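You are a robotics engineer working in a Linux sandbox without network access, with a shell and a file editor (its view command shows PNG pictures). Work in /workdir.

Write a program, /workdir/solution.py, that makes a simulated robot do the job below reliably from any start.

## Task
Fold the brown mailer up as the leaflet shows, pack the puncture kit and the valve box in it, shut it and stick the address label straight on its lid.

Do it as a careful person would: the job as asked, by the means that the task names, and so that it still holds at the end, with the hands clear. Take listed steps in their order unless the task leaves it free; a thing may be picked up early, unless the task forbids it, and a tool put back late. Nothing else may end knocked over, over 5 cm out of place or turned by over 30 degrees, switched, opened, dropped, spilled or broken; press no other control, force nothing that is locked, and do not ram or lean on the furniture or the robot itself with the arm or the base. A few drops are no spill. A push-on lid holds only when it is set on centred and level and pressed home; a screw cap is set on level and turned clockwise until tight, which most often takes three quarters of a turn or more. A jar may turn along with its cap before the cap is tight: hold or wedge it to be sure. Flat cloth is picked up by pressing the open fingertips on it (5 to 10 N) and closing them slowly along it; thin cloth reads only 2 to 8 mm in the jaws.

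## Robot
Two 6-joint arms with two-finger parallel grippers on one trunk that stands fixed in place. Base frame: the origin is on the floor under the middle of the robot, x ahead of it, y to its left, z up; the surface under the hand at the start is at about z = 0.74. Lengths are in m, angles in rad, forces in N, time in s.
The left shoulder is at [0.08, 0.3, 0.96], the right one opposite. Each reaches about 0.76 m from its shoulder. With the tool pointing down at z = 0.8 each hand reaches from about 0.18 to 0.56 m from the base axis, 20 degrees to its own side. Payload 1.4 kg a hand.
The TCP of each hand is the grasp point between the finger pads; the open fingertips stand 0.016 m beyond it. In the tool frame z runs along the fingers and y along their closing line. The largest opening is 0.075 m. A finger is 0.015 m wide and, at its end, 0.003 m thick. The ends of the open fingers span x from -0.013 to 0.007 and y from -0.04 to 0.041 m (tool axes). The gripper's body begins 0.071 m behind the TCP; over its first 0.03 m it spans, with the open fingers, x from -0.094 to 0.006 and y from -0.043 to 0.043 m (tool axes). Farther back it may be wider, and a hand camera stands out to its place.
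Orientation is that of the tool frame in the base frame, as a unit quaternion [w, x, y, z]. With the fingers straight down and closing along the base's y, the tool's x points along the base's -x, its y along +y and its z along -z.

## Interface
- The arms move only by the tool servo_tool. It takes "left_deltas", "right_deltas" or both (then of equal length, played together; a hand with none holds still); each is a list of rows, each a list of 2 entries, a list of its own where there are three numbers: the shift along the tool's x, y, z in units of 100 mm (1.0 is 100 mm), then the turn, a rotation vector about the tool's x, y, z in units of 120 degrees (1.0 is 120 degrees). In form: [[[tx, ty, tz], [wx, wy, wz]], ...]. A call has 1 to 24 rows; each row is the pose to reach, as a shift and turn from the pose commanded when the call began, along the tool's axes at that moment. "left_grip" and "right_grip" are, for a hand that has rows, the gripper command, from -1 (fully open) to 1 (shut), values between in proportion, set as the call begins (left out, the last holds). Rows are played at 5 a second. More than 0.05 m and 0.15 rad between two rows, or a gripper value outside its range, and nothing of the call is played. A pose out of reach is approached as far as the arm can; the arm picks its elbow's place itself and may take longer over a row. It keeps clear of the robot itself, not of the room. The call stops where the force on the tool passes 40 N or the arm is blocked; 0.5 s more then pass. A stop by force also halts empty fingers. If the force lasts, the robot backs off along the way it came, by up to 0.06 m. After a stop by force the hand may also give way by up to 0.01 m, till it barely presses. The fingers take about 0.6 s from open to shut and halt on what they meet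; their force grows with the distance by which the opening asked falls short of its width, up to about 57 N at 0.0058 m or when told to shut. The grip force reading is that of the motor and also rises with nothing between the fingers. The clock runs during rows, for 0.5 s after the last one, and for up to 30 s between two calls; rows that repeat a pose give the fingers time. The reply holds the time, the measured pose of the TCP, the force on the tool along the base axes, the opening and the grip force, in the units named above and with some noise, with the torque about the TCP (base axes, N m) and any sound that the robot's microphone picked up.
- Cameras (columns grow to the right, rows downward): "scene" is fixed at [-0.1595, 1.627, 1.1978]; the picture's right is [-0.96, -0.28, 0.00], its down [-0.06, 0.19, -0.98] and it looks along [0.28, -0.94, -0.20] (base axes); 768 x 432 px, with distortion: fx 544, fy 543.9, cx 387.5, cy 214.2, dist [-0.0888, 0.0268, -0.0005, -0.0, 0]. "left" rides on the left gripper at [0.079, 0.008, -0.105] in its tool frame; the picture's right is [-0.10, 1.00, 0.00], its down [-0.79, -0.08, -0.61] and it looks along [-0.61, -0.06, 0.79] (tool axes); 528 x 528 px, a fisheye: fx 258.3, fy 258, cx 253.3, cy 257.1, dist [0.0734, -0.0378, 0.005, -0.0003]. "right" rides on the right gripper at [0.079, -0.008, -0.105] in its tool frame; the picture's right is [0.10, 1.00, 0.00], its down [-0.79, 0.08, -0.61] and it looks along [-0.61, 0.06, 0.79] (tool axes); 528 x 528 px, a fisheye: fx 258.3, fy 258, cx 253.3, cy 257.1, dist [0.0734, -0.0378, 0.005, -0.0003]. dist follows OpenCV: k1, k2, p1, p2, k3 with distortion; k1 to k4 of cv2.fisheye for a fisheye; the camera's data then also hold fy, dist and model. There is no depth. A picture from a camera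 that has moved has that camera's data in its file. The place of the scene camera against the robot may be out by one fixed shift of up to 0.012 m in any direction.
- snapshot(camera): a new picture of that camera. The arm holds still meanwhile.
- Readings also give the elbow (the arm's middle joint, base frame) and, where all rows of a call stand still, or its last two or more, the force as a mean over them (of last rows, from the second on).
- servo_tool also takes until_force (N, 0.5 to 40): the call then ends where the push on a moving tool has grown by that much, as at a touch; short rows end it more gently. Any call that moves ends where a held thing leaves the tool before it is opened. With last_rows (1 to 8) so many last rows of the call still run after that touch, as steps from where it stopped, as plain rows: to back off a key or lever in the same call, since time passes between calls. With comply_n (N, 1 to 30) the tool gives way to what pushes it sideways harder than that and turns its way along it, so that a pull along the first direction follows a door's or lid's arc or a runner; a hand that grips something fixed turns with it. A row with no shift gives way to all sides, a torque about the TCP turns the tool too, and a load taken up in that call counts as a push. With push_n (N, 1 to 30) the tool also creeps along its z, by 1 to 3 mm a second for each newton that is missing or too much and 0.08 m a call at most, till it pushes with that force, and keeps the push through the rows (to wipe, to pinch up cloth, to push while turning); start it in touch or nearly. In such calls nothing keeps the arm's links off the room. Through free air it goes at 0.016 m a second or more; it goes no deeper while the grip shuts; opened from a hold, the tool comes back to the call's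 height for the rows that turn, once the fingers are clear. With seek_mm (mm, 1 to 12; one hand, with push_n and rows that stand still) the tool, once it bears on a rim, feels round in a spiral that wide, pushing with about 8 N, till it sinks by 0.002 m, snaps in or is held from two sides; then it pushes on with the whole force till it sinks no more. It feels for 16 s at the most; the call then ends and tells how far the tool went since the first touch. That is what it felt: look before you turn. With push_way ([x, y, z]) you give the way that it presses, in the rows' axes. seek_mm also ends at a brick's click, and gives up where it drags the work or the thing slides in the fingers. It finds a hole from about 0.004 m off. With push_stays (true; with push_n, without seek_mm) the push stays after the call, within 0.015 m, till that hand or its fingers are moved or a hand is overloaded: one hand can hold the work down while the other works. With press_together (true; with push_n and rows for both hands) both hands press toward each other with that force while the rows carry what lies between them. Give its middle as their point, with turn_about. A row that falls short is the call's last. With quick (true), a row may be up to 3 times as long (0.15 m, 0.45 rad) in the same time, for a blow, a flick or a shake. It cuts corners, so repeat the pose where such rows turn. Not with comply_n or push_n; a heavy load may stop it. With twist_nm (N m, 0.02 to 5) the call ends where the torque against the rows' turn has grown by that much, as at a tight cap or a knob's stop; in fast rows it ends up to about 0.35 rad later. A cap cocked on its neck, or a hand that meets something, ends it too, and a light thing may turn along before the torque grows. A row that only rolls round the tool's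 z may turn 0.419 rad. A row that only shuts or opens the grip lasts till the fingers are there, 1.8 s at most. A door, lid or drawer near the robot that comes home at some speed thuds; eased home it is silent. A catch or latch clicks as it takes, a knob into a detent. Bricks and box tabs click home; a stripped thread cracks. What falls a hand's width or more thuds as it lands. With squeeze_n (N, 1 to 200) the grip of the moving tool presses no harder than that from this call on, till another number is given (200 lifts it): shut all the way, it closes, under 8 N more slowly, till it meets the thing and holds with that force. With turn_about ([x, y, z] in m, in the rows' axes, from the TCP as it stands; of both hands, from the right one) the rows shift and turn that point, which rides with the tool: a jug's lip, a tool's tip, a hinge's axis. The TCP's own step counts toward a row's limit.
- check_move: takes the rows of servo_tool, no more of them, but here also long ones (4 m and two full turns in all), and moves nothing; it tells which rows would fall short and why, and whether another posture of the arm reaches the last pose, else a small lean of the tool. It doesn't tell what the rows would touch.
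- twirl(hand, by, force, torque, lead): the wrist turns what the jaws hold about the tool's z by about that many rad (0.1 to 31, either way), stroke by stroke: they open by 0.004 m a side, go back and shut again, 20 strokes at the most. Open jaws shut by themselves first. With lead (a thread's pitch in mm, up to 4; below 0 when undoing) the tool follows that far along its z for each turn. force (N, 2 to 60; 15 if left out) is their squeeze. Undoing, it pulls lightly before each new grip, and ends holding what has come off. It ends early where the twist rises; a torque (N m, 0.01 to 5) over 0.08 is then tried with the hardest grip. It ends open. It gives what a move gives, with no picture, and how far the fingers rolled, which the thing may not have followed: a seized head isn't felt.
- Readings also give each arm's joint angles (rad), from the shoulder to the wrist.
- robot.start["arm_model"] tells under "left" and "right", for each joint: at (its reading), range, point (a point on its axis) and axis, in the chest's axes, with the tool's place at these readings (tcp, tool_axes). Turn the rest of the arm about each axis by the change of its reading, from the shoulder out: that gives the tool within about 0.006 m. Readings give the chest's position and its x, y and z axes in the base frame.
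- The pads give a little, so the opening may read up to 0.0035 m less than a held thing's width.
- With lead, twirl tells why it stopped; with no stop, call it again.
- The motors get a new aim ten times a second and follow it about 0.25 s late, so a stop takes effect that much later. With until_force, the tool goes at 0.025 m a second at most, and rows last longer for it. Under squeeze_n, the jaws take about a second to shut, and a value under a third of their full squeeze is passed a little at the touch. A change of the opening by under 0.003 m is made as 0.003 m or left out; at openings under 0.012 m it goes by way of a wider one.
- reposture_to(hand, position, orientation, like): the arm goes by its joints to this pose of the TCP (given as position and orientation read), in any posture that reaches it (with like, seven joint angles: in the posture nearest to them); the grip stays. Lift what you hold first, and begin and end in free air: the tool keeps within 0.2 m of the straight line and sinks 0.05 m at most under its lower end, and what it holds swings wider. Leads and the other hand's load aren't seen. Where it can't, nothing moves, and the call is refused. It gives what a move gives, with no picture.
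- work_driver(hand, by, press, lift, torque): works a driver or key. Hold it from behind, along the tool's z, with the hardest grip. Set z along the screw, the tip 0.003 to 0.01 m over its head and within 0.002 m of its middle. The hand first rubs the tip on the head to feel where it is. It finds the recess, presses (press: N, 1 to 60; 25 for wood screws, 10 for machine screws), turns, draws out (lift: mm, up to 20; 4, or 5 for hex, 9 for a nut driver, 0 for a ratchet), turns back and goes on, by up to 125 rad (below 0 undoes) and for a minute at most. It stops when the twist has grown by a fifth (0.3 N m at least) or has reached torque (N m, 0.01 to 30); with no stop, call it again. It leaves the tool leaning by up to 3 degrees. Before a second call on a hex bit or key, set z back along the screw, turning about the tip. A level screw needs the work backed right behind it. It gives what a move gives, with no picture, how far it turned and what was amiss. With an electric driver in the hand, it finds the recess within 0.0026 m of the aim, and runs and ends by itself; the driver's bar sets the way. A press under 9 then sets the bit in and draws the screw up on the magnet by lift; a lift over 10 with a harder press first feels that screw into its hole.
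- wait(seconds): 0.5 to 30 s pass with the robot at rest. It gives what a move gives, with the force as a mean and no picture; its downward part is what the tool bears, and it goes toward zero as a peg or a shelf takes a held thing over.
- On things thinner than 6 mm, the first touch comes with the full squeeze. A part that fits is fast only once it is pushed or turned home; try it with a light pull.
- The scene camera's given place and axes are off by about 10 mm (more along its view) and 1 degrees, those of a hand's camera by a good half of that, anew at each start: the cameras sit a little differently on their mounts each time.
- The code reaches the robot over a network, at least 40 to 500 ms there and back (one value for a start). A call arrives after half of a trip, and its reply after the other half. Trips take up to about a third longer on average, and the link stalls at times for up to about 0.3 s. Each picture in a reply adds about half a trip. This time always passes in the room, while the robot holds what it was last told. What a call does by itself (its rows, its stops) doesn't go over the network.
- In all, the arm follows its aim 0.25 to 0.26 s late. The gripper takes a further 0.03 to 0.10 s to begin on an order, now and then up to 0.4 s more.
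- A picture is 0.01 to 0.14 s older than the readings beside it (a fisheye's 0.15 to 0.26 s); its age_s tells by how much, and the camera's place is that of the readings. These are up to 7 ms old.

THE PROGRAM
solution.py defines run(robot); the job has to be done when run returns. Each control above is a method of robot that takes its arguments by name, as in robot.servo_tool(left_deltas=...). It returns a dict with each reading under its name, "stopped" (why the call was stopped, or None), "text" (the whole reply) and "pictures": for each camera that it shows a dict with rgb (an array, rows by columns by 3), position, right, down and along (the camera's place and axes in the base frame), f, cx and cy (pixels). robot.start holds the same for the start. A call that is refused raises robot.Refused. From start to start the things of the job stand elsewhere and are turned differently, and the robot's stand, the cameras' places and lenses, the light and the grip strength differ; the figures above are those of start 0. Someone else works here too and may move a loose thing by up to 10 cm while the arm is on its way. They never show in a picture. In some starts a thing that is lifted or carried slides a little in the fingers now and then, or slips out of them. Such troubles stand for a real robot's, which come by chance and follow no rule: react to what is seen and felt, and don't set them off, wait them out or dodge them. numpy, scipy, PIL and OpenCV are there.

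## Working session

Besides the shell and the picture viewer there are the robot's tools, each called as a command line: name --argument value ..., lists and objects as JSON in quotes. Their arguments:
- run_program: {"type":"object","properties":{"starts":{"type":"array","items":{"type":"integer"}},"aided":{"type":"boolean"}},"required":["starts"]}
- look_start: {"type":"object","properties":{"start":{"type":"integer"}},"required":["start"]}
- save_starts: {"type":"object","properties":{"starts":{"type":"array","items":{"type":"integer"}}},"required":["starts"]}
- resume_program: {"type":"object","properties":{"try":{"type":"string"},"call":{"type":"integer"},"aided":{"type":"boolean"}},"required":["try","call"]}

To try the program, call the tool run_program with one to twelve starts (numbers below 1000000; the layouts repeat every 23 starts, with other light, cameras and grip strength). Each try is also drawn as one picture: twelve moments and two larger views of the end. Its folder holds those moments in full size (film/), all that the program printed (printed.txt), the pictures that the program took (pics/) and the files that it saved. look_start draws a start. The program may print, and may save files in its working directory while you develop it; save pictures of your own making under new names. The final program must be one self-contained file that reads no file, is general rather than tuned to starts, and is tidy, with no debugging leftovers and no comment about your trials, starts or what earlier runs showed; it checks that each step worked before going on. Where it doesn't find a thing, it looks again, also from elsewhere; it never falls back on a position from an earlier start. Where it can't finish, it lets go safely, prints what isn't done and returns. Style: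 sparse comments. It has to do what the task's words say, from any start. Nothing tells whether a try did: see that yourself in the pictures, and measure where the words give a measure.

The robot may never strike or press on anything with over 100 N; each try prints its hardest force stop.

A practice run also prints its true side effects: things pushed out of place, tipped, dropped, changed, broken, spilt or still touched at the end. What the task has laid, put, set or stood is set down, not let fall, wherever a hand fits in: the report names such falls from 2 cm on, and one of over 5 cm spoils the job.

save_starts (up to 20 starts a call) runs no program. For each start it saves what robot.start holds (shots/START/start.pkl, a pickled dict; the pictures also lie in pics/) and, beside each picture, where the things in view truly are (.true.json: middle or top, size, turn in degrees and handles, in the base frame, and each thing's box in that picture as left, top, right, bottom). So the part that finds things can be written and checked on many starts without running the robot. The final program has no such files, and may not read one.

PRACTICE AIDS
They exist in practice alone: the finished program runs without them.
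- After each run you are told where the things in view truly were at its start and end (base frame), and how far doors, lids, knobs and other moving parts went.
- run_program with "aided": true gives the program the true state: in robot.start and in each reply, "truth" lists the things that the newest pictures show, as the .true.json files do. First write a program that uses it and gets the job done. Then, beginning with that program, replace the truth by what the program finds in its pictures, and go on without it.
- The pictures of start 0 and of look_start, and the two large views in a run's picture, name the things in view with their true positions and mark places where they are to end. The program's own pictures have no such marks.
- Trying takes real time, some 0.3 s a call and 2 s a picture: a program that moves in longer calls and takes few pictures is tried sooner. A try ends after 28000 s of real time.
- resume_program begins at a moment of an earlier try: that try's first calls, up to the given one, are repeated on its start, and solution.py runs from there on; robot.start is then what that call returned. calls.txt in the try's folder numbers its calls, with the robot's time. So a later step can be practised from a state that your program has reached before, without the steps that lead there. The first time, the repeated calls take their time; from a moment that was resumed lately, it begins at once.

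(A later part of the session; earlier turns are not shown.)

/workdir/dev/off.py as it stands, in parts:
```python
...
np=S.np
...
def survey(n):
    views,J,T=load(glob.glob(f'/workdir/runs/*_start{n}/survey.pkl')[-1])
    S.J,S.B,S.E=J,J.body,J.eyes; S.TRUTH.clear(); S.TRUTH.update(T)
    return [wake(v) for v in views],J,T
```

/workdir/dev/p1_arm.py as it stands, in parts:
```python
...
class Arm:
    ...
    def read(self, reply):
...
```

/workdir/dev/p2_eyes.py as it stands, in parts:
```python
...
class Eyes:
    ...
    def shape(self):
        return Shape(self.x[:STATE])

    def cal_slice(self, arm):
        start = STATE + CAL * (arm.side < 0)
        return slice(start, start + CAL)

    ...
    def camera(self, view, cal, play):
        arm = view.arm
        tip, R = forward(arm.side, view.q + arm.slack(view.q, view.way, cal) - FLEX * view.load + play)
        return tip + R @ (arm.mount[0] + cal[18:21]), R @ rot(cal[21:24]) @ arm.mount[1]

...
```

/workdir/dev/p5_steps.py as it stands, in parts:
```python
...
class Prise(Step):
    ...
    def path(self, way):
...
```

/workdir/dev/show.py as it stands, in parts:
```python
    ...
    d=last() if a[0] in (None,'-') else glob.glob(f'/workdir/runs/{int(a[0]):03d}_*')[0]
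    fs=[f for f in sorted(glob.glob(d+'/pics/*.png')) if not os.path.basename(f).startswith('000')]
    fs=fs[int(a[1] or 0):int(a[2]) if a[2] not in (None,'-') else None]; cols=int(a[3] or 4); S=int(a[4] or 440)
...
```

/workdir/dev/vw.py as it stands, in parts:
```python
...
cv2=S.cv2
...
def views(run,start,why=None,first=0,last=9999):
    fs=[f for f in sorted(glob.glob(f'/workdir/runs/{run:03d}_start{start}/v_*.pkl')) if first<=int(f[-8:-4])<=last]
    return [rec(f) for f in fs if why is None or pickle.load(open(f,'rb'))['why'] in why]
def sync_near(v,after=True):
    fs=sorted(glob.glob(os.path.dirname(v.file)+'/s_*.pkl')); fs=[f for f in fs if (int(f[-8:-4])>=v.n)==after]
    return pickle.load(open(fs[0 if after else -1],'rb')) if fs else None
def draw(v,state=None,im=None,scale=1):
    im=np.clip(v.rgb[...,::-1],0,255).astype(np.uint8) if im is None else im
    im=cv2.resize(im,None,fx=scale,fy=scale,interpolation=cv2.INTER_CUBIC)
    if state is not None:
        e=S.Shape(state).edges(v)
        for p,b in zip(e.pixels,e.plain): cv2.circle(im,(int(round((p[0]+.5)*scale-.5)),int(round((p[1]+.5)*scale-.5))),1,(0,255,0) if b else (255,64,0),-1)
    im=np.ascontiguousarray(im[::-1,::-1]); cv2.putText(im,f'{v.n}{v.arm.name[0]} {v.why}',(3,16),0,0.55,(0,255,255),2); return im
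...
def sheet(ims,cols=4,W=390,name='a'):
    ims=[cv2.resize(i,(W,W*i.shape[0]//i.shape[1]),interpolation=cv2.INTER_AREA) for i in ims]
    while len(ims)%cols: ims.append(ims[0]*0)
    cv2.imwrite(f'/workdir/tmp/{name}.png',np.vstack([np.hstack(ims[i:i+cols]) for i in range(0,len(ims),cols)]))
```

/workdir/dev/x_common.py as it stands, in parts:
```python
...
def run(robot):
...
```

```bash
cd /workdir/runs; for s in 5 8; do echo "== $s"; grep -n "PLAN\|SNAG\|SEEN\|!!\|sight\|in hand" 062_start$s/log.txt | cut -c1-230 | sed 's/  */ /g' | head -70; done
```

```text
== 5
84:PLAN aside puncture kit 65 (np.float64(26.456955161287453), (180, 0, 0))
91: sight puncture kit [79.8 32.6 6.3]
92:SNAG Moved puncture kit
103: SEEN 0.98 [ 299.7 91.8 -167. ] {} off [-1.3 1.8] 0.0 {} clicks 0
107:PLAN aside puncture kit 65 (np.float64(26.784682043613987), (180, 15, 0))
116: sight puncture kit [0.2 2.2 0.2]
126: in hand 0.0 0.0
136: sight puncture kit [-1.3 0.2 -0. ]
144: SEEN 0.98 [ 300. 91.6 -166.9] {} off [-1. 1.6] 0.1 {} clicks 0
148:PLAN Slide 28.2 [ 300. 91.6 -166.9] [ 360. 145. -142.5] 20 20
179: SEEN 0.99 [ 351.5 139.8 -150.8] {} off [-2.5 2.8] 0.2 {} clicks 0
183:PLAN Prise front 25.7 left [-1, -35, 0] seat 
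205: SEEN 0.99 [ 351.5 141.5 -150.6] {'front': 7} off [-1.5 2.5] 0.4 {} clicks 0
209:PLAN Tilt back 24.1 left 180/-20/-30 180/-20/-30 180/-20/-30 180/-20/-30 seat [19. 99. 5.] (180, 20, 15)
253: SEEN 0.98 [ 350.5 141.5 -150.6] {'front': 17, 'back': 29, 'rock': 30} off [-6.5 9.5] 0.4 {'front': (17, 10)} clicks 0
257:PLAN Flatten rock 28.1 left [50. 17. 48.] (90, 0, 0) seat 
275: SEEN 0.92 [ 350.7 142.2 -150.6] {'front': 10, 'back': 33, 'lid': 0, 'rock': 0} off [-2.3 2.2] 0.4 {} clicks 0
279:PLAN Front front 24.5 left -150/-20/-45 -150/-20/-45 -150/-20/-45 -150/-20/-45 seat [43. 30. 5.] (-120, 20, -15)
325: SEEN 0.97 [ 354.3 141.4 -152.6] {'front': 80} off [-2.7 3.4] 0.4 {} clicks 0
329:PLAN Back back 21.1 right 120/-20/45 120/-20/45 120/-20/45 120/-20/45 seat [-119. -11. 4.] (120, 20, -45)
374: SEEN 0.96 [ 353. 144. -154.9] {'back': 85, 'back_ear_r': -4, 'back_ear_l': -5} off [0. 2.] 0.1 {} clicks 0
378:PLAN Ear front_ear_l 24.8 left 150/20/-45 150/20/-45 150/0/-30 150/0/-30 seat [40. 22. 5.] (-150, 20, -15)
426: SEEN 0.96 [ 350.8 145.8 -154.5] {'front': 74, 'back': 81, 'lid': 5, 'outer_r': 3, 'front_ear_l': 88, 'wing_l': 2} off [-2.2 3.8] 0.5 {'back': (81, 85), 'lid': (5, 1), 'outer_r': (3, 0)} clicks 0
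431:PLAN Carry 30.0 [ 350.8 145.8 -154.5] [ 397.5 74.3 -110.9] 26 38
456: SEEN 0.95 [ 398.6 74.8 -111.1] {'lid': 2, 'outer_r': 1} off [-1.4 2.8] 0.9 {} clicks 0
461:PLAN Carry 30.0 [ 398.6 74.8 -111.1] [420. 40. -90.] 14 14
485: SEEN 0.97 [420.6 40.1 -90.1] {} off [-0.4 4.1] 0.9 {} clicks 0
490:PLAN Ear front_ear_r 23.0 right 120/40/45 120/20/30 120/20/30 120/20/30 seat [-45. -24. 5.] (90, 20, 0)
535: SEEN 0.97 [419.1 38.8 -90.6] {'front': 68, 'front_ear_r': 88} off [-1.9 2.8] 0.4 {} clicks 0
539:PLAN Ear back_ear_l 19.2 left 30/40/-30 60/40/-30 60/40/-30 60/40/-15 seat [ 39. -30. 5.] (180, 20, 0)
585: SEEN 0.96 [419.3 39. -90.4] {'back': 74, 'back_ear_l': 87} off [-1.7 3. ] 0.6 {} clicks 0
600:PLAN Carry 30.0 [419.3 39. -90.4] [ 405. 85. -105.] 12 12
624: SEEN 0.95 [ 400.8 87.1 -105.4] {} off [-2.2 4.1] 0.6 {} clicks 0
628:PLAN Ear back_ear_r 20.9 right 150/40/30 120/40/30 120/40/15 120/40/15 seat [ -1. -24. 5.] (90, 20, -15)
674: SEEN 0.97 [ 401.2 87. -105.5] {'front': 66, 'back': 73, 'back_ear_r': 88} off [-1.8 5. ] 0.5 {} clicks 0
734:PLAN Pinch back_ear_r 13.6 left [(118, 82), 1, -45] seat 
756: SEEN 0.98 [ 400.5 89. -106.6] {'back': 87} off [-1.5 5. ] 0.4 {'lid': (-2, 1)} clicks 0
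762:PLAN aside valve box 37 (np.float64(26.91985061177477), (0, 30, 0))
771: sight valve box [-9.1 8. 0.2]
780: in hand 0.0 0.0
790: sight valve box [-6.2 -1.1 0.3]
799: SEEN 0.96 [ 400.4 88.1 -106.4] {'tuck': -1} off [-1.6 4.1] 0.6 {'wing_l': (-3, 0)} clicks 0
803:PLAN Roll inner_r 15.5 right [1, 5, 30] seat [(-25, -88), 1, -45]
859: SEEN 0.83 [ 401.9 90.4 -106.8] {'front': 78, 'lid': -4, 'outer_r': 52, 'top_r': 90, 'inner_r': 59, 'back_ear_l': 86} off [0.9 3.4] 1.2 {'back': (87, 83), 'lid': (-4, 0), 'top_r': (90, 43), 'inner_r': (59, 66), 'wing_l': (-
863:PLAN Roll inner_r 22.8 right [1, -15, 20] seat [(-25, -88), 1, -45]
914: SEEN 0.88 [ 405.7 88.1 -107. ] {'top_r': 69, 'inner_r': 21, 'back_ear_l': 89} off [-1.3 4.1] 0.0 {'top_r': (69, 24), 'inner_r': (21, 71)} clicks 0
918:PLAN Roll inner_r 22.8 right [1, -5, 20] seat [(-25, -88), 1, -45]
968: SEEN 0.84 [ 407.8 86.3 -106.8] {'inner_r': 25} off [-0.2 3.3] 0.2 {'top_r': (71, 26), 'inner_r': (25, 75)} clicks 0
972:PLAN Roll inner_r 22.8 right [1, -15, 20] seat [(-25, -88), 1, -45]
1020: SEEN 0.90 [ 406.9 86. -107.1] {'top_r': 62, 'inner_r': 40, 'wing_r': -2} off [-2.1 4. ] 0.9 {'tuck': (-3, 0), 'inner_r': (40, 75), 'inner_l': (3, 0)} clicks 0
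1025:PLAN Roll inner_r 22.8 right [1, -15, 20] seat [(-25, -88), 1, -45]
1062: !! stopped in row 14 (left hand): the held thing left the tool; the commanded pose is now the measured one ['stopped in row 14 (left hand): the held thing left the tool; the commanded pose is now the measured one']
1076: SEEN 1.00 [1337.6 -395.5 -368.9] {'front': 87, 'outer_r': 88, 'top_r': 88, 'inner_r': 88} off [1092.6 -165.5] 88.1 {'back': (86, 73), 'top_r': (88, 16), 'inner_r': (88, 30), 'front_ear_l': (88, 45), 'outer_l': (-1, 7), 'top
1231:PLAN Seat top_r -0.2 left (0, 0, 0) seat 
1235:SNAG Snag the left hand can't reach [0.5 0.1 0.7]
1246: SEEN 1.00 [1361.9 -395.4 -368.7] {} off [1116.9 -165.4] 88.3 {'front': (87, 73), 'back': (86, 73), 'front_ear_r': (87, 76), 'outer_r': (88, 41), 'top_r': (88, 16), 'inner_r': (88, 30)} clicks 0
1400:PLAN Seat top_r -0.2 left (0, 0, 0) seat 
1402:SNAG Snag the left hand can't reach [0.5 0.1 0.7]
1410: SEEN 1.00 [1388.5 -395.7 -368.9] {} off [1143.5 -165.7] 88.1 {'front': (87, 73), 'back': (86, 73), 'front_ear_r': (87, 76), 'outer_r': (88, 41), 'top_r': (88, 16), 'inner_r': (88, 30)} clicks 0
1564:PLAN Seat top_r -0.2 left (0, 0, 0) seat 
1566:SNAG Snag the left hand can't reach [0.5 0.1 0.7]
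1574: SEEN 1.00 [1413.3 -395.6 -368.8] {} off [1168.3 -165.6] 88.2 {'front': (87, 73), 'back': (86, 73), 'front_ear_r': (87, 76), 'outer_r': (88, 41), 'top_r': (88, 16), 'inner_r': (88, 30)} clicks 0
1728:PLAN Seat top_r -0.2 left (0, 0, 0) seat 
1730:SNAG Snag the left hand can't reach [0.5 0.1 0.7]
1738: SEEN 1.00 [1436. -395.3 -368.5] {} off [1191. -165.3] 88.5 {'front': (87, 73), 'back': (86, 73), 'front_ear_r': (87, 76), 'outer_r': (88, 41), 'top_r': (88, 16), 'inner_r': (88, 30)} clicks 0
1892:PLAN Seat top_r -0.2 left (0, 0, 0) seat 
1894:SNAG Snag the left hand can't reach [0.5 0.1 0.7]
1902: SEEN 1.00 [1460.7 -395.2 -368.5] {} off [1215.7 -165.2] 88.5 {'front': (87, 73), 'back': (86, 73), 'front_ear_r': (87, 76), 'outer_r': (88, 41), 'top_r': (88, 16), 'inner_r': (88, 30)} clicks 0
2056:PLAN Seat top_r -0.2 left (0, 0, 0) seat 
== 8
82:PLAN aside valve box 50 (np.float64(24.487313586214388), (0, 0, -12))
89: sight valve box [-1.2 4.6 0.1]
98: in hand 0.0 0.0
108: sight valve box [-0.1 2.6 0.4]
116: SEEN 0.98 [ 367.4 73. -107.9] {} off [3.4 2. ] 0.1 {} clicks 0
120:PLAN Slide 30.0 [ 367.4 73. -107.9] [ 375. 130. -142.5] 21 21
152: SEEN 0.99 [ 370.8 122.9 -132.2] {} off [6.8 2.9] -0.2 {} clicks 0
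156:PLAN Prise front 25.6 left [-1, -35, 0] seat 
179: SEEN 0.98 [ 369.8 124.6 -132.1] {'front': 8} off [7.8 2.6] -0.1 {} clicks 0
184:PLAN Tilt back 24.6 left 180/-20/-30 180/-20/-30 180/-20/-30 180/-20/-30 seat [48. 94. 7.] (-120, 40, 0)
231: SEEN 0.97 [ 368.1 126. -132. ] {'back': 29, 'rock': 31} off [-0.9 10. ] 0.0 {} clicks 0
235:PLAN Flatten rock 27.6 right [45. 43. 38.] (150, 20, 15) seat 
253: SEEN 0.93 [ 368.4 126.9 -132.3] {'back': 32, 'rock': 1} off [6.4 3.9] -0.3 {} clicks 0
258:PLAN Front front 24.5 left 180/-20/-30 180/-20/-30 180/-20/-30 180/-20/-30 seat [40. 32. 5.] (-150, 20, 0)
304: SEEN 0.97 [ 370.6 127.2 -133.5] {'front': 81} off [5.6 4.2] 0.5 {} clicks 0
308:PLAN Back back 20.0 right 120/-20/45 120/-20/45 120/-20/45 120/-20/45 seat [-114. -10. 6.] (60, 40, -30)
352: SEEN 0.18 [ 345.2 152.2 -130.9] {'front': 63, 'back': 40} off [16.2 -4.8] 19.1 {'front': (63, 80), 'back': (40, 56)} clicks 0
360: SEEN 0.12 [ 350.4 157.8 -130.9] {'front': 63, 'back': 43} off [ 27.4 -11.2] 22.1 {'front': (63, 80), 'back': (43, 57)} clicks 0
368: SEEN 0.12 [324.3 197.5 214.2] {'front': 116, 'back': 43} off [ 31.3 -96.5] 17.2 {'back': (43, 66), 'lid': (-1, 2)} clicks 0
```

```bash
cd /workdir/runs; sed -n 308,368p 062_start8/log.txt | cut -c1-200 | sed 's/  */ /g'; cd ../dev; cat > pics.py <<'E'
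# pics.py run[_startK] cams crop|- firstcall lastcall cols width
import sys,glob,cv2,numpy as np,os
a=sys.argv[1:]+[None]*7
r=a[0].split('_')
d=sorted(glob.glob('/workdir/runs/*'))[-1] if a[0]=='-' else glob.glob(f'/workdir/runs/{int(r[0]):03d}_'+(f'start{r[1]}' if len(r)>1 else '*'))[0]
num=lambda f:int(os.path.basename(f).split('_')[0])
fs=[f for f in sorted(glob.glob(d+'/pics/*.png'),key=num) if any(c in os.path.basename(f) for c in a[1].split(','))]
fs=fs[int(a[3] or 0):int(a[4]) if a[4] not in (None,'-') else None]; cols=int(a[5] or 5); W=int(a[6] or 310); ims=[]
for f in fs:
    im=cv2.imread(f)
    if 'scene' not in f: im=im[::-1,::-1]
    if a[2] not in (None,'-'): x0,y0,x1,y1=map(int,a[2].split(',')); im=im[y0:y1,x0:x1]
    im=cv2.resize(im,(W,W*im.shape[0]//im.shape[1]),interpolation=cv2.INTER_CUBIC if W>im.shape[1] else cv2.INTER_AREA); cv2.putText(im,os.path.basename(f)[:-4],(3,14),0,0.45,(0,255,255),1); ims.append(im)
while len(ims)%cols: ims.append(ims[0]*0)
cv2.imwrite('/workdir/tmp/'+os.environ.get('O','a')+'.png',np.vstack([np.hstack(ims[i:i+cols]) for i in range(0,len(ims),cols)])); print(d,len(fs))
E
ls ../runs/062_start8/pics | tail -12; cat vw.py vt.py
```

```text
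PLAN Back back 20.0 right 120/-20/45 120/-20/45 120/-20/45 120/-20/45 seat [-114. -10. 6.] (60, 40, -30)
 route [0, 1] cost 0.48 tight [105.7 119.3]
163 r [406.9 249.1 230.1] e [-1.2 0.5 0.1] F [-2. -0. 1.] g 0.0/39 
 route [0, 1] cost 0.23 tight [83. 8.7]
164 l [-115. -8.3 17.8] e [-0.6 1.8 1.4] F [-1. 0. 0.] g 0.0/34 
165 snap left 
 fit 0.88 [148] off [5.7 4.2] 0.5 {}
166 l [-114.9 -8.5 17.9] e [-0.5 1.6 1.5] F [ 2. -1. 0.] g 0.0/34 
167 l [-113.7 -5.7 11.1] e [0.7 4.3 4.8] F [ 0. -2. 15.] g 0.0/35 w[ 1.3 -0.8 0.5] 
 route [0, 1] cost 0.43 tight [119.4 8.5]
168 r [ 92.7 182.8 29.9] e [-0.7 0.8 0.6] F [ 2. -1. 2.] g 0.0/39 
169 snap right 
 fit 0.74 [144] off [6.3 2.5] 0.7 {}
170 r [ 93.2 182. 29.6] e [-0.2 -0. 0.3] F [ 3. -3. 1.] g 0.0/39 mailer=(365, 123, 741, -134, 0)
171 r [ 89.8 166.9 29.6] e [ 1.2 -1. -1.8] F [-2. 1. -1.] g 0.0/40 mailer=(365, 123, 742, -134, 0)
172 r [ 83.9 137. 65.3] e [ 0.7 -3.4 -1.9] F [-2. 2. -1.] g 0.0/39 lid=1 back=50
 bear 1.5
173 r [ 76.2 105.6 83.1] e [ 1.1 -0.6 -1.1] F [-2. 2. -2.] g 0.0/39 mailer=(365, 123, 743, -134, 1) outer_l=1 lid=2 back=66
 bear 1.3
174 r [65.9 79.7 77.5] e [ 2.6 1.1 -4.3] F [-1. 3. -2.] g 0.0/39 mailer=(365, 123, 744, -134, 1) back=80
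 bear 1.5
175 r [49.7 55.7 67.2] e [ 0.6 -0.4 -2.8] F [3. 1. 0.] g 0.0/39 mailer=(355, 128, 742, -138, 0) outer_l=0 back=88
 bear 2.4
176 r [32.3 42. 46.7] e [ 2.7 -0.7 -3.3] F [3. 1. 2.] g 0.0/40 mailer=(354, 128, 742, -139, 0) back=103 lid=1
 bear 3.3
177 r [26.3 36.8 23.7] e [ 6.3 1.7 -12.6] F [3. 3. 1.] g 0.0/39 w[ 0.8 -1.6 0.1] mailer=(340, 139, 742, -146, 0) back=84
 bear 4.4
178 r [32.4 26.5 8.2] e [ 12.4 0.6 -18.6] F [0. 1. 1.] g 0.0/40 w[ 1.6 -2.5 0.3] mailer=(334, 145, 741, -149, 0) back=67 lid=0 wing_r=1
 bear 5.0
179 r [33.9 25. 5.2] e [ 13.9 -0.9 -21.6] F [-0. 3. -1.] g 0.0/39 w[ 1.3 -3.3 -0.1] mailer=(334, 145, 742, -149, 0) lid=1
 bear 2.0
181 r [ 75.1 106.5 81.4] e [ 0. 0.3 -2.7] F [ 2. -2. 1.] g 0.0/39 mailer=(333, 145, 742, -150, 0) lid=0 back=50
182 r [ 90.6 132. 106.9] e [-0.7 0.6 -3.8] F [ 0. -0. -0.] g 0.0/39 back=49
 route [0, 1] cost 0.41 tight [ 42. 119.3]
183 r [407. 246.3 230.2] e [-1.1 0.5 0.2] F [-2. 1. 1.] g 0.0/40 
184 l [-134.2 -20.9 21.6] e [ 0.7 1.4 -4.6] F [ 1. 0. -1.] g 0.0/35 
 route [0, 3, 1] cost 0.57 tight [18.9 35.8]
185 l [-65.2 -6.3 142.3] e [-55. -38.8 -92.3] F [-4. 4. 1.] g 0.0/34 w[ -5.7 -27. -50.3] 
186 l [ -9.5 34.3 232.1] e [ 0.7 1.9 -2.5] F [-1. 1. 1.] g 0.0/34 
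187 snap left 
 route [0, 1] cost 0.44 tight [119.3 40.1]
188 r [ 59.1 117.1 128.9] e [ 0.4 0.9 -0.3] F [1. 0. 2.] g 0.0/40 mailer=(329, 157, 742, -150, 0) lid=1 back=56
189 snap right 
190 snap scene 
 SEEN 0.18 [ 345.2 152.2 -130.9] {'front': 63, 'back': 40} off [16.2 -4.8] 19.1 {'front': (63, 80), 'back': (40, 56)} clicks 0
 route [0, 1] cost 0.05 tight [37.5 37.9]
191 r [ 62.2 125.8 118. ] e [-0.4 1.5 1.1] F [-1. 0. 1.] g 0.0/40 mailer=(324, 167, 741, -152, 0) lid=2 back=58
192 snap right mailer=(324, 167, 742, -152, 0)
 route [0, 1] cost 0.38 tight [69.2 85.7]
193 l [-92.8 -4.6 130.9] e [-0.9 -0.8 -0.2] F [-1. 0. -0.] g 0.0/34 mailer=(323, 168, 741, -152, 0) back=57
194 snap left 
195 snap scene mailer=(323, 169, 741, -153, 0)
 SEEN 0.12 [ 350.4 157.8 -130.9] {'front': 63, 'back': 43} off [ 27.4 -11.2] 22.1 {'front': (63, 80), 'back': (43, 57)} clicks 0
 route [0, 1] cost 0.36 tight [31.5 35.5]
196 r [ 31.7 19.7 168.5] e [-0.3 -0.4 0.6] F [ 4. 2. -0.] g 0.0/40 mailer=(294, 293, 742, -163, 0) back=66 front=79
197 snap right 
 route [0, 1] cost 0.09 tight [59.7 86.3]
198 l [-91.4 -3.1 133.5] e [-1.5 0. -1.1] F [2. 0. 1.] g 0.0/35 mailer=(294, 294, 742, -163, 0)
199 snap left 
200 snap scene mailer=(293, 294, 742, -163, 0)
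 SEEN 0.12 [324.3 197.5 214.2] {'front': 116, 'back': 43} off [ 31.3 -96.5] 17.2 {'back': (43, 66), 'lid': (-1, 2)} clicks 0
227_right.json
227_right.png
229_left.json
229_left.png
230_scene.json
230_scene.png
232_right.json
232_right.png
234_left.json
234_left.png
235_scene.json
235_scene.png
# recorded views
exec(open('/workdir/dev/off.py').read())
cv2=S.cv2
_J={}
def jobfor(d):
    if d not in _J:
        n=int(d.split('start')[-1].split('_')[0]); pics={}
        J=job(n%23,False)[0]; C=load(d+'/cal.pkl')[1]; J.room.table=C.room.table; J.room.blocks={k:b for k,b in C.room.blocks.items() if k in('feeder','leaflet')}; _J[d]=J
    return _J[d]
def rec(f):
    d=pickle.load(open(f,'rb')); J=jobfor(os.path.dirname(f)); arm=J.body.arms[d['side']<0]; w=d['view']; raw=cv2.imdecode(d['png'],1)
    v=S.View(dict(position=w['p'],right=w['R'][:,0],down=w['R'][:,1],along=w['R'][:,2],f=w['f'][0],fy=w['f'][1],cx=w['c'][0],cy=w['c'][1],dist=w['k'],rgb=raw),w.get('white',J.eyes.lens[arm].white))
    for k in ('q','way','gap','load'): setattr(v,k,w[k])
    v.arm=arm; arm.mount=d['mount']; v.clear&=np.unpackbits(d['clear']).reshape(528,528)
    v.paint(v.clear, v.p + (S.PALM - arm.mount[0]) @ arm.mount[1] @ v.R.T); J.room.set_off(v)
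    v.d=d; v.J=J; v.n=int(f[-8:-4]); v.why=d['why']; v.file=f
    return v
def views(run,start,why=None,first=0,last=9999):
    fs=[f for f in sorted(glob.glob(f'/workdir/runs/{run:03d}_start{start}/v_*.pkl')) if first<=int(f[-8:-4])<=last]
    return [rec(f) for f in fs if why is None or pickle.load(open(f,'rb'))['why'] in why]
def sync_near(v,after=True):
    fs=sorted(glob.glob(os.path.dirname(v.file)+'/s_*.pkl')); fs=[f for f in fs if (int(f[-8:-4])>=v.n)==after]
    return pickle.load(open(fs[0 if after else -1],'rb')) if fs else None
def draw(v,state=None,im=None,scale=1):
    im=np.clip(v.rgb[...,::-1],0,255).astype(np.uint8) if im is None else im
    im=cv2.resize(im,None,fx=scale,fy=scale,interpolation=cv2.INTER_CUBIC)
    if state is not None:
        e=S.Shape(state).edges(v)
        for p,b in zip(e.pixels,e.plain): cv2.circle(im,(int(round((p[0]+.5)*scale-.5)),int(round((p[1]+.5)*scale-.5))),1,(0,255,0) if b else (255,64,0),-1)
    im=np.ascontiguousarray(im[::-1,::-1]); cv2.putText(im,f'{v.n}{v.arm.name[0]} {v.why}',(3,16),0,0.55,(0,255,255),2); return im
def votes(v):
    im=cv2.cvtColor(cv2.resize(np.uint8(127+120*v.votes),(528,528)),cv2.COLOR_GRAY2BGR); im[v.clear==0]=im[v.clear==0]//4+np.uint8(v.rgb[v.clear==0].clip(0,255)*[.7,.7,.7])[:,::-1]; im[v.clear==0,0]=120; return im
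def sheet(ims,cols=4,W=390,name='a'):
    ims=[cv2.resize(i,(W,W*i.shape[0]//i.shape[1]),interpolation=cv2.INTER_AREA) for i in ims]
    while len(ims)%cols: ims.append(ims[0]*0)
    cv2.imwrite(f'/workdir/tmp/{name}.png',np.vstack([np.hstack(ims[i:i+cols]) for i in range(0,len(ims),cols)]))
# vt.py run start... : offline test of inspect
import os; os.environ['OMP_NUM_THREADS']='1'; os.environ['OPENBLAS_NUM_THREADS']='1'
exec(open('/workdir/dev/vw.py').read())
from multiprocessing import Pool
cv2.setNumThreads(1)
def pairs(run,start):
    d=f'/workdir/runs/{run:03d}_start{start}'; fs=sorted(glob.glob(d+'/v_*.pkl')); out=[]
    fs=[f for f in fs if pickle.load(open(f,'rb'))['why']=='inspect']; last=0
    for s in sorted(glob.glob(d+'/s_*.pkl')):
        n=int(s[-8:-4]); out.append([f for f in fs if last<int(f[-8:-4])<=n]); last=n
    return [p for p in out if p]
def setup(fs):
    V=[rec(f) for f in fs]; J=V[0].J; E=J.eyes; E.x,E.P=V[-1].d['x'].copy(),V[-1].d['P'].copy()
    b=sync_near(V[0],False); before=b['sync'] if b else np.r_[E.x[:3],np.zeros(S.STATE-3)]
    return V,J,E,before,sync_near(V[-1])
def diff(a,b,lim=2.5):
    return '%s %.1f '%(np.round((a[:2]-b[:2])*1e3),np.degrees(S.wrap(a[2]-b[2])))+' '.join('%s %.0f/%.0f'%(k,np.degrees(a[2+i]),np.degrees(b[2+i])) for k,i in S.INDEX.items() if i and abs(a[2+i]-b[2+i])>np.radians(lim))
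def one(fs,shift=None):
    V,J,E,before,s=setup(fs); t=time.time(); true=s['sync']
    if os.environ.get('JUMP'):
        g=np.random.default_rng(V[0].n); E.x[:3]+=np.r_[0.08*S.polar(g.uniform(0,360)),g.uniform(-.6,.6)]
    p=J.state; E.search(V,before); c=J.state; share=E.fit(V,(6,4,3,3))
    return f'{fs[0].split("/")[-2][4:]} {V[0].n} {time.time()-t:.0f}s share {share:.2f} {[int(v.expected) for v in V]} prior {diff(p,true,12)} => {diff(J.state,true)}'
if __name__=='__main__':
    L=[p for n in sys.argv[2:] for p in pairs(int(sys.argv[1]),int(n))]
    with Pool(2) as P:
        for r in P.imap(one,L): print(r,flush=True)
```

```bash
cd /workdir/dev; cat > /workdir/tmp/t1.py <<'E'
exec(open('/workdir/dev/vw.py').read())
V=views(62,8,None,185,200); ims=[]
for v in V:
    s=sync_near(v); ims.append(draw(v,s['seen']))
V3=views(62,3,None,205,212)
for v in V3:
    v.p,v.R=v.J.eyes.camera(v,v.d['x'][v.J.eyes.cal_slice(v.arm)],np.zeros(6)); ims.append(draw(v,v.d['x'][:20]))
sheet(ims,4,400)
E
python3 /workdir/tmp/t1.py
```

```text
(no output)
```

View /workdir/tmp/a.png

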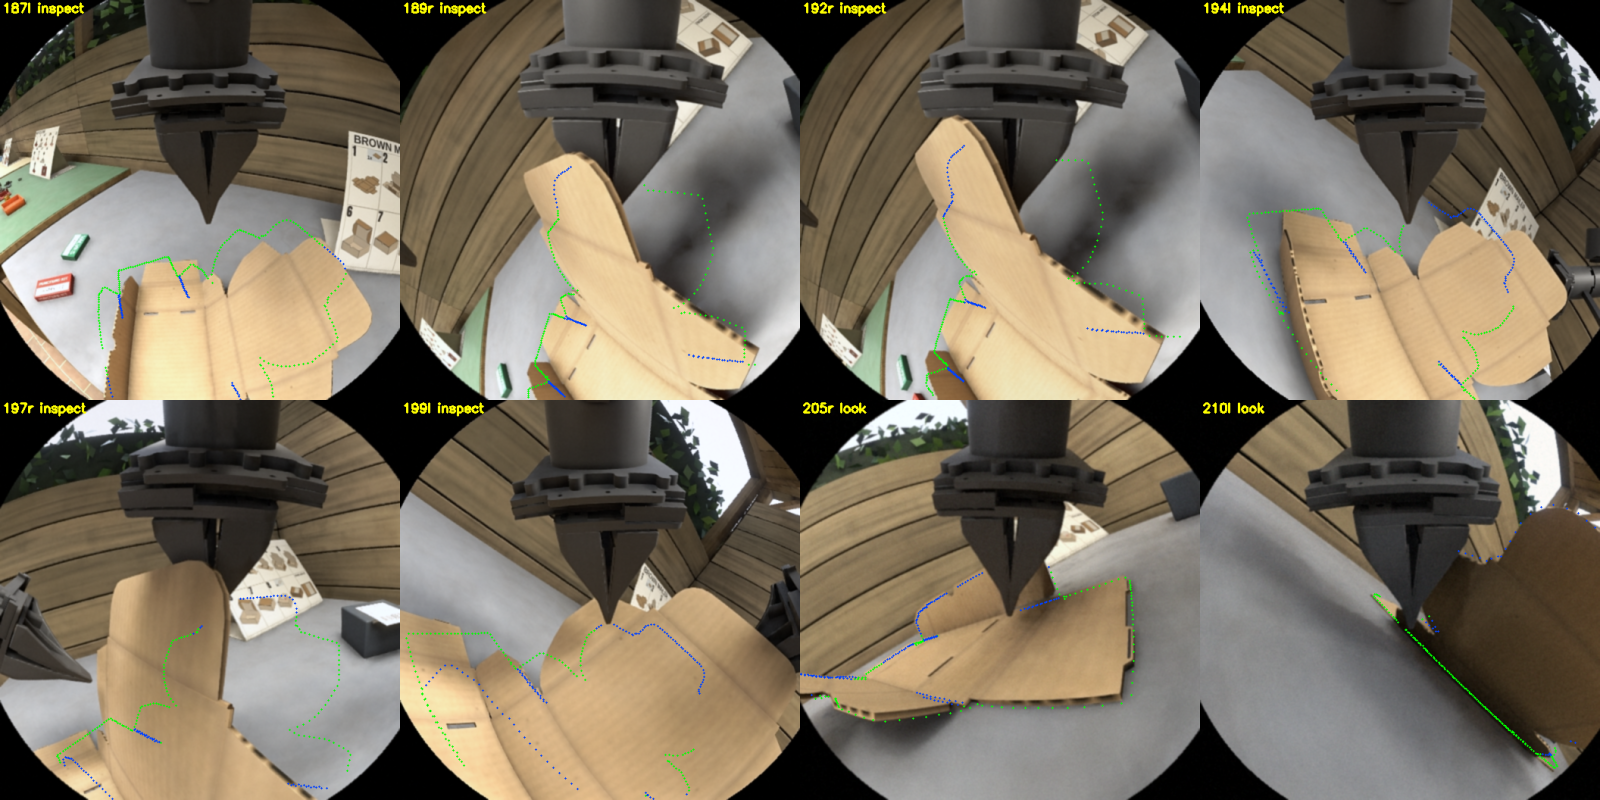

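```bash
cd /workdir/runs; sed -n 803,914p 062_start5/log.txt | grep -v "route\|snap [a-z]* $" | cut -c1-200 | sed 's/  */ /g' | head -75
```

```text
PLAN Roll inner_r 15.5 right [1, 5, 30] seat [(-25, -88), 1, -45]
416 r [310.9 40.4 204.8] e [-136.6 44.5 -25.2] F [-2. 1. -0.] g 0.0/39 w[12.1 13.3 70.4] 
417 r [446.7 -4.5 229.8] e [-0.8 -0.4 -0.2] F [ 0. 1. -0.] g 0.0/39 
418 l [-44.8 -79.1 103.2] e [-19.8 8.4 40.6] F [1. 1. 2.] g 36.0/0 w[-23.2 0.7 46.4] 
419 l [-23.8 -87.7 61.8] e [ 1.2 -0.3 -0.8] F [-0. -1. 1.] g 36.0/0 
 fit 0.94 [96] off [-2. 3.3] 0.6 {'inner_l': (3, 0), 'wing_l': (-3, 0)}
421 l [-24.7 -87.5 61.9] e [ 0.3 -0.1 -0.8] F [-1. -1. -1.] g 36.0/0 
422 l [-24.2 -72. 26.5] e [ 0.8 -0.5 0.6] F [-1. -1. 1.] g 36.0/0 
423 l [-24. -69.4 26.8] e [1. 2.1 0.8] F [-0. -0. 0.] g 2.5/22 
424 l [-24. -60.4 29. ] e [1. 1.6 1.2] F [ 1. -2. 4.] g 2.5/22 front=88
425 r [217.4 8.2 16.1] e [-0.5 -2. -0.3] F [-0. 0. 2.] g 0.0/39 front=89
 fit 0.99 [119] off [-1. 3.] -0.4 {'back': (87, 85)}
427 r [217.7 10.3 17.6] e [-0.1 0.1 1.2] F [-0. 1. 0.] g 0.0/39 
428 r [210.6 11.2 6.6] e [-1.2 1. 1.3] F [ 1. -0. 3.] g 0.0/39 
429 l [-26.1 -60.4 62.5] e [-1.1 1.4 0.6] F [ 1. 1. -2.] g 2.5/22 mailer=(401, 86, 758, -108, 15) front=74 back=80
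430 r [191.9 11.7 4.1] e [ 3.1 1.5 -1.3] F [ 3. -2. 4.] g 0.0/39 mailer=(402, 87, 759, -108, 15) top_r=-1
431 l [-25. -62. 30.] e [-0. -0.1 2.1] F [-2. 0. 13.] g 2.5/22 mailer=(401, 88, 742, -108, 0) inner_r=2 front=89 top_r=2 outer_r=4
432 r [191.9 11.6 12.7] e [-1.7 1.4 1.9] F [-0. 0. 0.] g 0.0/39 inner_r=3 top_r=3 outer_r=7
433 r [181.6 12.9 42.8] e [0.1 2.7 1.4] F [ 3. 0. -1.] g 0.0/40 mailer=(402, 88, 742, -107, 0) inner_r=10 top_r=11 outer_r=16
434 r [157.6 15.2 74.3] e [-4.5 5. 6.3] F [ 2. -1. -3.] g 9.9/0 w[ 1.1 1.3 -0.4] mailer=(402, 89, 742, -107, 0) inner_r=8 top_r=9 outer_r=41
435 r [141.2 13.4 86.3] e [-3.7 3.2 4.8] F [ 2. -0. -2.] g 29.9/0 w[ 0.8 1.1 -0.5] mailer=(402, 89, 742, -107, 1) inner_r=7 front=90 top_r=8 outer_r=58
436 r [120.5 13.3 91. ] e [-2.8 3.1 4.7] F [ 3. -0. 2.] g 49.7/0 w[ 0.8 1.1 -0.6] mailer=(402, 89, 742, -107, 0) front=89 outer_r=74 front_ear_r=88
437 r [91.8 9.8 84.1] e [-2. -0.4 2.6] F [ 3. -1. 1.] g 65.5/0 inner_r=9 top_r=11 outer_r=90 back_ear_r=90 front_ear_r=90
438 r [72.4 10.8 73.6] e [-3.8 0.6 2.2] F [ 3. -0. 2.] g 68.8/0 mailer=(402, 89, 741, -107, 0) top_r=34 inner_r=14 back_ear_r=91
439 r [63.2 11. 64.2] e [-5.2 0.8 1.7] F [ 2. -0. 2.] g 65.9/1 w[0.2 1.4 0.5] top_r=59 back_ear_r=94
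440 r [61.6 10.8 46.5] e [-2. 0.6 0.2] F [ 1. -1. 3.] g 58.0/0 top_r=77 inner_r=31 outer_r=88 back_ear_r=93 front_ear_r=89 back=82
441 r [71.7 10.9 26.7] e [ 4.4 0.7 -1.6] F [ 2. -1. 1.] g 47.0/1 mailer=(402, 88, 741, -107, 0) inner_r=75 top_r=76 back_ear_r=89
442 r [76. 10.9 20.5] e [ 5. 0.7 -1.3] F [-1. 1. 1.] g 35.3/1 outer_r=89 inner_r=90 front_ear_r=90 back=83
443 r [76.2 11. 18.6] e [1.6 0.8 0.1] F [2. 0. 1.] g 26.5/1 mailer=(401, 88, 742, -108, 0) inner_r=94
444 r [69.8 11.3 18.3] e [-5.2 1.1 4.3] F [ 2. -1. 2.] g 26.3/0 w[0.2 1.5 0.3] inner_r=85 outer_r=88 top_r=74 front_ear_r=89
445 r [76.7 11.3 17.3] e [1.7 1.1 3.3] F [3. 0. 3.] g 8.8/25 mailer=(402, 88, 741, -108, 0) inner_r=110 outer_r=90 top_r=70 back_ear_r=90 front_ear_r=90
446 r [77.2 12.2 17.9] e [0.2 2. 0.9] F [-4. -0. -1.] g 8.8/25 
447 r [77.3 12.2 17.9] e [0.3 2. 0.9] F [-2. -0. -2.] g 8.6/36 inner_r=111 top_r=69
448 r [77.3 12.1 18. ] e [-1.7 1.9 1. ] F [-4. 1. -1.] g 8.6/36 mailer=(401, 88, 742, -108, 0)
449 r [77.4 12.4 17.8] e [-1.6 2.2 0.8] F [-1. -1. -1.] g 8.6/37 mailer=(401, 88, 741, -108, 0)
450 r [77. 12.4 18.1] e [-2. 2.2 1.1] F [-1. 0. -1.] g 27.7/0 mailer=(401, 88, 742, -108, 0) outer_r=89 inner_r=101 top_r=66 back_ear_r=89
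451 r [77.8 11. 77.1] e [-1.2 0.8 0.1] F [ 1. 1. -1.] g 27.5/0 mailer=(402, 88, 742, -108, 0) inner_r=66 top_r=43 back_ear_r=87 outer_r=52 front_ear_r=87 lid=0
452 r [446.4 3.4 229.8] e [-0.2 1.1 -0.2] F [-1. 0. 0.] g 27.5/0 mailer=(402, 87, 742, -108, 0)
453 l [-25.1 -64.1 28.1] e [-0.1 -2.3 0.2] F [ 1. -1. 1.] g 2.5/22 
454 l [-26.6 -62.3 26.9] e [-1.6 -0.4 -1. ] F [-0. 1. 1.] g 39.6/0 mailer=(401, 87, 741, -108, 0) front=80
455 l [-27. -60.9 74. ] e [-2. 1.6 1.1] F [ 0. -0. -1.] g 39.6/0 
456 l [-25.8 -37.2 164.6] e [-34. -58.2 -74.7] F [-0. -2. -1.] g 39.6/0 w[-12. -15.1 -68.1] 
457 l [ 8.6 20.8 240.7] e [ 0.4 -0.2 1.4] F [-1. -4. -2.] g 39.6/0 
459 r [312.6 30.1 217. ] e [145.8 40.4 -26.9] F [-1. 2. 2.] g 27.5/0 w[-24.9 -24.4 -55.6] 
460 r [168.5 -9.7 245.4] e [1.8 0.7 1.5] F [-1. 1. 1.] g 27.5/0 
 SEEN 0.83 [ 401.9 90.4 -106.8] {'front': 78, 'lid': -4, 'outer_r': 52, 'top_r': 90, 'inner_r': 59, 'back_ear_l': 86} off [0.9 3.4] 1.2 {'back': (87, 83), 'lid': (-4, 0), 'top_r': (90, 43), 'inner_
 box puncture kit 1.4716198151955273
 box valve box 1.697140613030582
MARK m18 462
PLAN Roll inner_r 22.8 right [1, -15, 20] seat [(-25, -88), 1, -45]
463 r [325.7 28.5 213.3] e [-124.5 30.5 -16.7] F [ 0. -2. -2.] g 27.5/0 w[15.2 20.2 60.1] 
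464 r [450.1 -0.6 229.2] e [-0.1 1.3 -0.8] F [ 0. -1. -0.] g 27.5/0 
465 l [-32.1 -43.5 142.2] e [-7.1 32.5 75.9] F [-0. 2. -0.] g 35.6/0 w[-36. 15.7 52.6] 
466 l [-25.7 -77.2 67.2] e [-0.7 -1.3 0.9] F [ 1. -0. 2.] g 35.6/0 
 fit 0.84 [91] off [0.1 3.6] 1.2 {'back': (86, 83), 'lid': (-4, 0), 'inner_r': (60, 66), 'wing_l': (-3, 0)}
468 l [-26.4 -75.7 67.5] e [-1.4 0.2 1.2] F [1. 1. 0.] g 35.6/0 
469 l [-25.3 -67.3 28.2] e [-0.3 -0.3 0.9] F [ 0. -2. 0.] g 35.6/0 
470 l [-24.9 -64. 29.1] e [0.1 3. 1.8] F [-0. 0. -0.] g 2.7/21 mailer=(404, 86, 742, -108, 0) front=77 back=82
471 l [-24.3 -59.7 29.4] e [0.7 2.3 1.5] F [ 1. -2. 5.] g 2.7/19 mailer=(404, 86, 741, -108, 0) front=88
472 r [ 87.9 -11.5 53.2] e [-5.9 -2.1 8.5] F [ 3. -1. 2.] g 54.5/0 top_r=46 inner_r=70 front_ear_r=88 outer_r=68 back_ear_r=112
473 r [86.2 -9.9 51.4] e [-7.6 -0.5 6.8] F [ 0. -1. 5.] g 54.7/0 w[0. 1.5 0.6] outer_r=70 back_ear_r=116 back=86
474 r [ 85.9 -10.1 50.6] e [-7.9 -0.7 6. ] F [ 0. -1. 6.] g 54.7/1 w[-0. 1.7 0.3] outer_r=71 back_ear_r=117
 fit 0.73 [171] off [-0.4 2.4] 0.5 {'back_ear_r': (88, 117), 'outer_r': (52, 71), 'top_r': (90, 46), 'inner_r': (60, 70)}
476 r [ 84.1 -12.7 50.3] e [-9.7 -3.3 5.7] F [-1. -2. 3.] g 54.7/1 w[-0.3 2.1 0.9] back_ear_r=118 back=87
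477 r [ 83.9 -13.2 50. ] e [-9.9 -3.9 5.4] F [-2. -1. 6.] g 54.7/1 w[-0.7 2.4 0.4] 
478 r [ 84.1 -13.2 49.9] e [-9.8 -3.8 5.2] F [-2. -3. 6.] g 54.9/2 w[-0.9 2.5 0.7] inner_r=71
479 r [ 82.3 -12.9 48.2] e [-13.8 -3.6 9.1] F [-1. -3. 6.] g 54.9/1 w[-0.9 3.3 1. ] outer_r=73 back_ear_r=121 back=89
480 l [-25. -62.3 29.2] e [-0. 0.3 1.3] F [-1. 2. -1.] g 2.7/19 mailer=(405, 86, 742, -108, 0) back_ear_r=122
481 r [ 79.8 -11.3 45.1] e [-19.1 -2. 13.5] F [-0. -3. 9.] g 54.7/2 w[-0.6 4.5 1. ] mailer=(406, 85, 741, -108, 0) outer_r=77 front=87 back_ear_r=128 back=92
482 l [-23.1 -59.7 31.2] e [1.9 2.9 3.4] F [-2. 2. 11.] g 2.7/20 
483 r [72.4 -9.9 49.6] e [-4.8 -0.6 31.1] F [ 7. -5. 21.] g 47.3/3 w[-1.8 2.3 0. ] inner_r=72 back_ear_r=127 wing_r=2
484 r [67.2 -4. 51.6] e [-4.7 5.3 31.3] F [ 4. -3. 18.] g 38.5/20 w[-0.5 2.8 -1.7] mailer=(410, 87, 741, -105, 0) inner_r=110 top_r=6 front=86 front_ear_r=89 outer_r=83 wing_r=0
485 r [67.3 -5.6 50.5] e [-7.3 3.8 33. ] F [ 8. -5. 18.] g 37.4/46 w[-0.7 3.4 -1.5] inner_r=113 top_r=3 outer_r=84
486 r [69.9 -6.4 49.3] e [-5.1 3. 36.3] F [ 6. -4. 20.] g 37.1/43 w[-0.9 2.7 -1.4] back_ear_r=125
487 r [70.6 -5.1 49.5] e [-4.4 4.3 36.5] F [ 5. -4. 19.] g 35.8/15 w[-0.1 2.3 -1. ] inner_r=112 top_r=6 back_ear_r=120
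```

```bash
cd /workdir/runs; grep -l "click" 0[45]*/log.txt | tr '\n' ' '; for f in $(grep -l "click" 0[45]*/log.txt | tail -3); do echo "== $f"; grep -B7 -A4 "!!.*click" $f | grep -v "route\|snap [a-z]* $" | cut -c1-170 | sed 's/  */ /g' | head -26; done
```

```text
051_start13/log.txt 052_start13/log.txt == 051_start13/log.txt
290 l [77.3 -9.6 68. ] e [-1.7 -1.6 -2. ] F [ 3. 2. -0.] g 0.0/41 
291 l [77.1 -9.1 68.9] e [-1.9 -1.1 -1.1] F [ 0. 0. -2.] g 0.0/40 
 fit 81 off [-6.1 1.4] 0.8 {}
293 l [78.2 -9.5 70.3] e [-0.8 -1.5 0.3] F [-2. -1. 0.] g 0.0/41 
294 l [79.8 -8.4 60.9] e [ 0.8 -0.4 2.9] F [ 1. -0. 2.] g 0.0/40 top_r=78 inner_r=101
295 l [81.2 -7.4 61.4] e [2.2 0.6 3.4] F [ 0. -0. 9.] g 0.0/40 top_r=80 inner_r=99 back=88
 !! None ['heard: click, click']
296 l [82.2 -6.7 61.7] e [3.2 1.3 3.7] F [ 1. -1. 15.] g 0.0/41 top_r=86 inner_r=93
297 l [82.7 -6.8 61.2] e [3.7 1.2 3.2] F [ 2. -1. 21.] g 0.0/40 top_r=94 inner_r=86
298 l [82.1 -7.1 59.3] e [3.1 0.9 1.3] F [ 2. -1. 26.] g 0.0/41 
299 l [82.8 -6.2 58.3] e [3.8 1.8 0.3] F [ 4. 0. 33.] g 0.0/40 
== 052_start13/log.txt
343 r [ 412.3 -159.1 231.7] e [-1.5 0.8 1.7] F [-1. -0. -2.] g 39.6/0 
344 l [-78.3 -7.5 68.3] e [ 0.7 0.5 -1.7] F [1. 1. 3.] g 0.0/45 
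 fit 120 off [-8.5 3.5] 1.5 {'back_ear_l': (87, 90), 'outer_l': (87, 90)}
346 l [-77.4 -8. 68.2] e [ 1.6 -0. -1.8] F [1. 1. 1.] g 0.0/44 
347 l [-77.3 -7.4 61.1] e [1.7 0.6 3.1] F [0. 0. 4.] g 0.0/45 top_l=81 inner_l=98 back=89
 !! None ['heard: click, click']
348 l [-76. -6.5 78.2] e [3. 1.5 0.2] F [-1. 0. -1.] g 0.0/45 mailer=(401, 85, 741, -85, 0)
 SYNC {'front': 89, 'back': 89, 'front_ear_r': 89, 'back_ear_r': 90, 'outer_r': 90, 'top_r': 93, 'inner_r': 86, 'front_ear_l': 88, 'back_ear_l': 90, 'outer_l': 90, 'top_
MARK seat_l 349
```

```bash
cd /workdir/runs; grep -B32 "!!.*click" 052_start13/log.txt | grep -v "route\|snap [a-z]* $" | cut -c1-170 | sed 's/  */ /g' | head -22; for f in 04[6-9]*/log.txt 050*/log.txt; do echo $f; grep -A14 "PLAN Roll" $f | head -1 | cut -c1-100;  grep "SYNC" $f | tail -1 | cut -c1-260; done
```

```text
325 l [-67.6 -1.8 60.6] e [ 0.7 -1.9 -1.9] F [-0. -1. 2.] g 65.9/0 top_l=61
326 l [-66. -1.4 42.7] e [-2.3 -1.6 -3.6] F [-1. -2. 2.] g 57.7/1 top_l=98 inner_l=12 outer_l=89
327 l [-70. -1. 25.7] e [-2.7 -1.2 -2.6] F [-0. -0. 4.] g 47.0/1 inner_l=46
328 l [-72.9 -1.2 18.6] e [-2. -1.4 -3.2] F [1. 1. 2.] g 35.2/1 mailer=(400, 83, 742, -86, 0) inner_l=61
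329 l [-72.2 -1.8 17.9] e [ 2.3 -2. -0.6] F [ 0. -1. 2.] g 26.3/2 mailer=(400, 85, 742, -86, 0) inner_l=62
330 l [-73.2 1.4 15.1] e [1.8 1.2 1.1] F [-0. -1. 2.] g 27.4/1 inner_l=60
331 l [-74.2 1.6 15. ] e [0.8 1.4 1. ] F [-1. -0. 4.] g 23.7/14 inner_l=70 top_l=91
332 l [-73.7 0.3 15.5] e [ 3.3 0.1 -1.5] F [-0. 1. 0.] g 20.4/15 inner_l=83 top_l=83
333 l [-78.7 0.2 15.7] e [-1.7 0. -1.3] F [ 1. 1. -2.] g 8.5/36 outer_l=90 inner_l=108 top_l=72
334 l [-79.4 0.4 15.8] e [-0.4 0.2 -1.2] F [ 2. 2. -2.] g 8.5/36 
335 l [-79.9 0.2 15.1] e [-0.9 0. -1.9] F [-0. 0. -1.] g 8.5/36 mailer=(400, 85, 741, -86, 0)
336 l [-80. 0.1 15.1] e [-1. -0.1 -1.9] F [ 0. -1. -1.] g 27.8/0 mailer=(400, 85, 742, -86, 0) inner_l=103 top_l=76
337 l [-78.7 2.3 76.7] e [ 0.3 2.1 -0.3] F [ 0. -0. -2.] g 27.8/0 top_l=77 inner_l=102
 SYNC {'front': 89, 'back': 89, 'front_ear_r': 89, 'back_ear_r': 90, 'outer_r': 90, 'top_r': 93, 'inner_r': 86, 'front_ear_l': 88, 'back_ear_l': 88, 'outer_l': 90, 'top_
339 l [-263. -95.3 230.6] e [0.1 1.4 0.6] F [ 0. -0. -1.] g 27.8/0 top_l=78
340 r [ -2. -61.1 29.6] e [-2. 1. 1.6] F [-1. 1. -1.] g 2.6/18 mailer=(400, 85, 742, -85, 1) inner_l=101
341 r [ -0.2 -63.4 28.2] e [-0.2 -1.3 0.3] F [-2. 2. -1.] g 39.6/0 mailer=(400, 85, 741, -85, 0)
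342 r [ -0.5 -64.4 73.5] e [-0.5 -1.2 0.5] F [ 1. -0. -1.] g 39.6/0 
MARK roll_l 342
PLAN top_l 26.1 left [[-1. 0. 0.1]
 [ 0. 0.9 0.3]
 [-0.1 0.3 -0.9]] seat 
046_start13/log.txt
  SYNC {'front': 80, 'back': 85, 'back_ear_r': -6, 'back_ear_l': -6}
047_start13/log.txt
  SYNC {'front': 89, 'back': 85, 'front_ear_r': 89, 'back_ear_r': 89, 'outer_r': 60, 'top_r': 55, 'inner_r': 52, 'front_ear_l': 89, 'back_ear_l': 87}
048_start13/log.txt
  SYNC {'front': 89, 'back': 85, 'front_ear_r': 89, 'back_ear_r': 89, 'outer_r': 51, 'top_r': 53, 'inner_r': 61, 'front_ear_l': 89, 'back_ear_l': 87}
049_start13/log.txt
  SYNC {'front': 89, 'back': 85, 'front_ear_r': 89, 'back_ear_r': 90, 'outer_r': 56, 'top_r': 58, 'inner_r': 45, 'front_ear_l': 89, 'back_ear_l': 87}
050_start13/log.txt
  SYNC {'front': 89, 'back': 85, 'front_ear_r': 90, 'back_ear_r': 90, 'outer_r': 90, 'top_r': 77, 'inner_r': 102, 'front_ear_l': 89, 'back_ear_l': 87}
```

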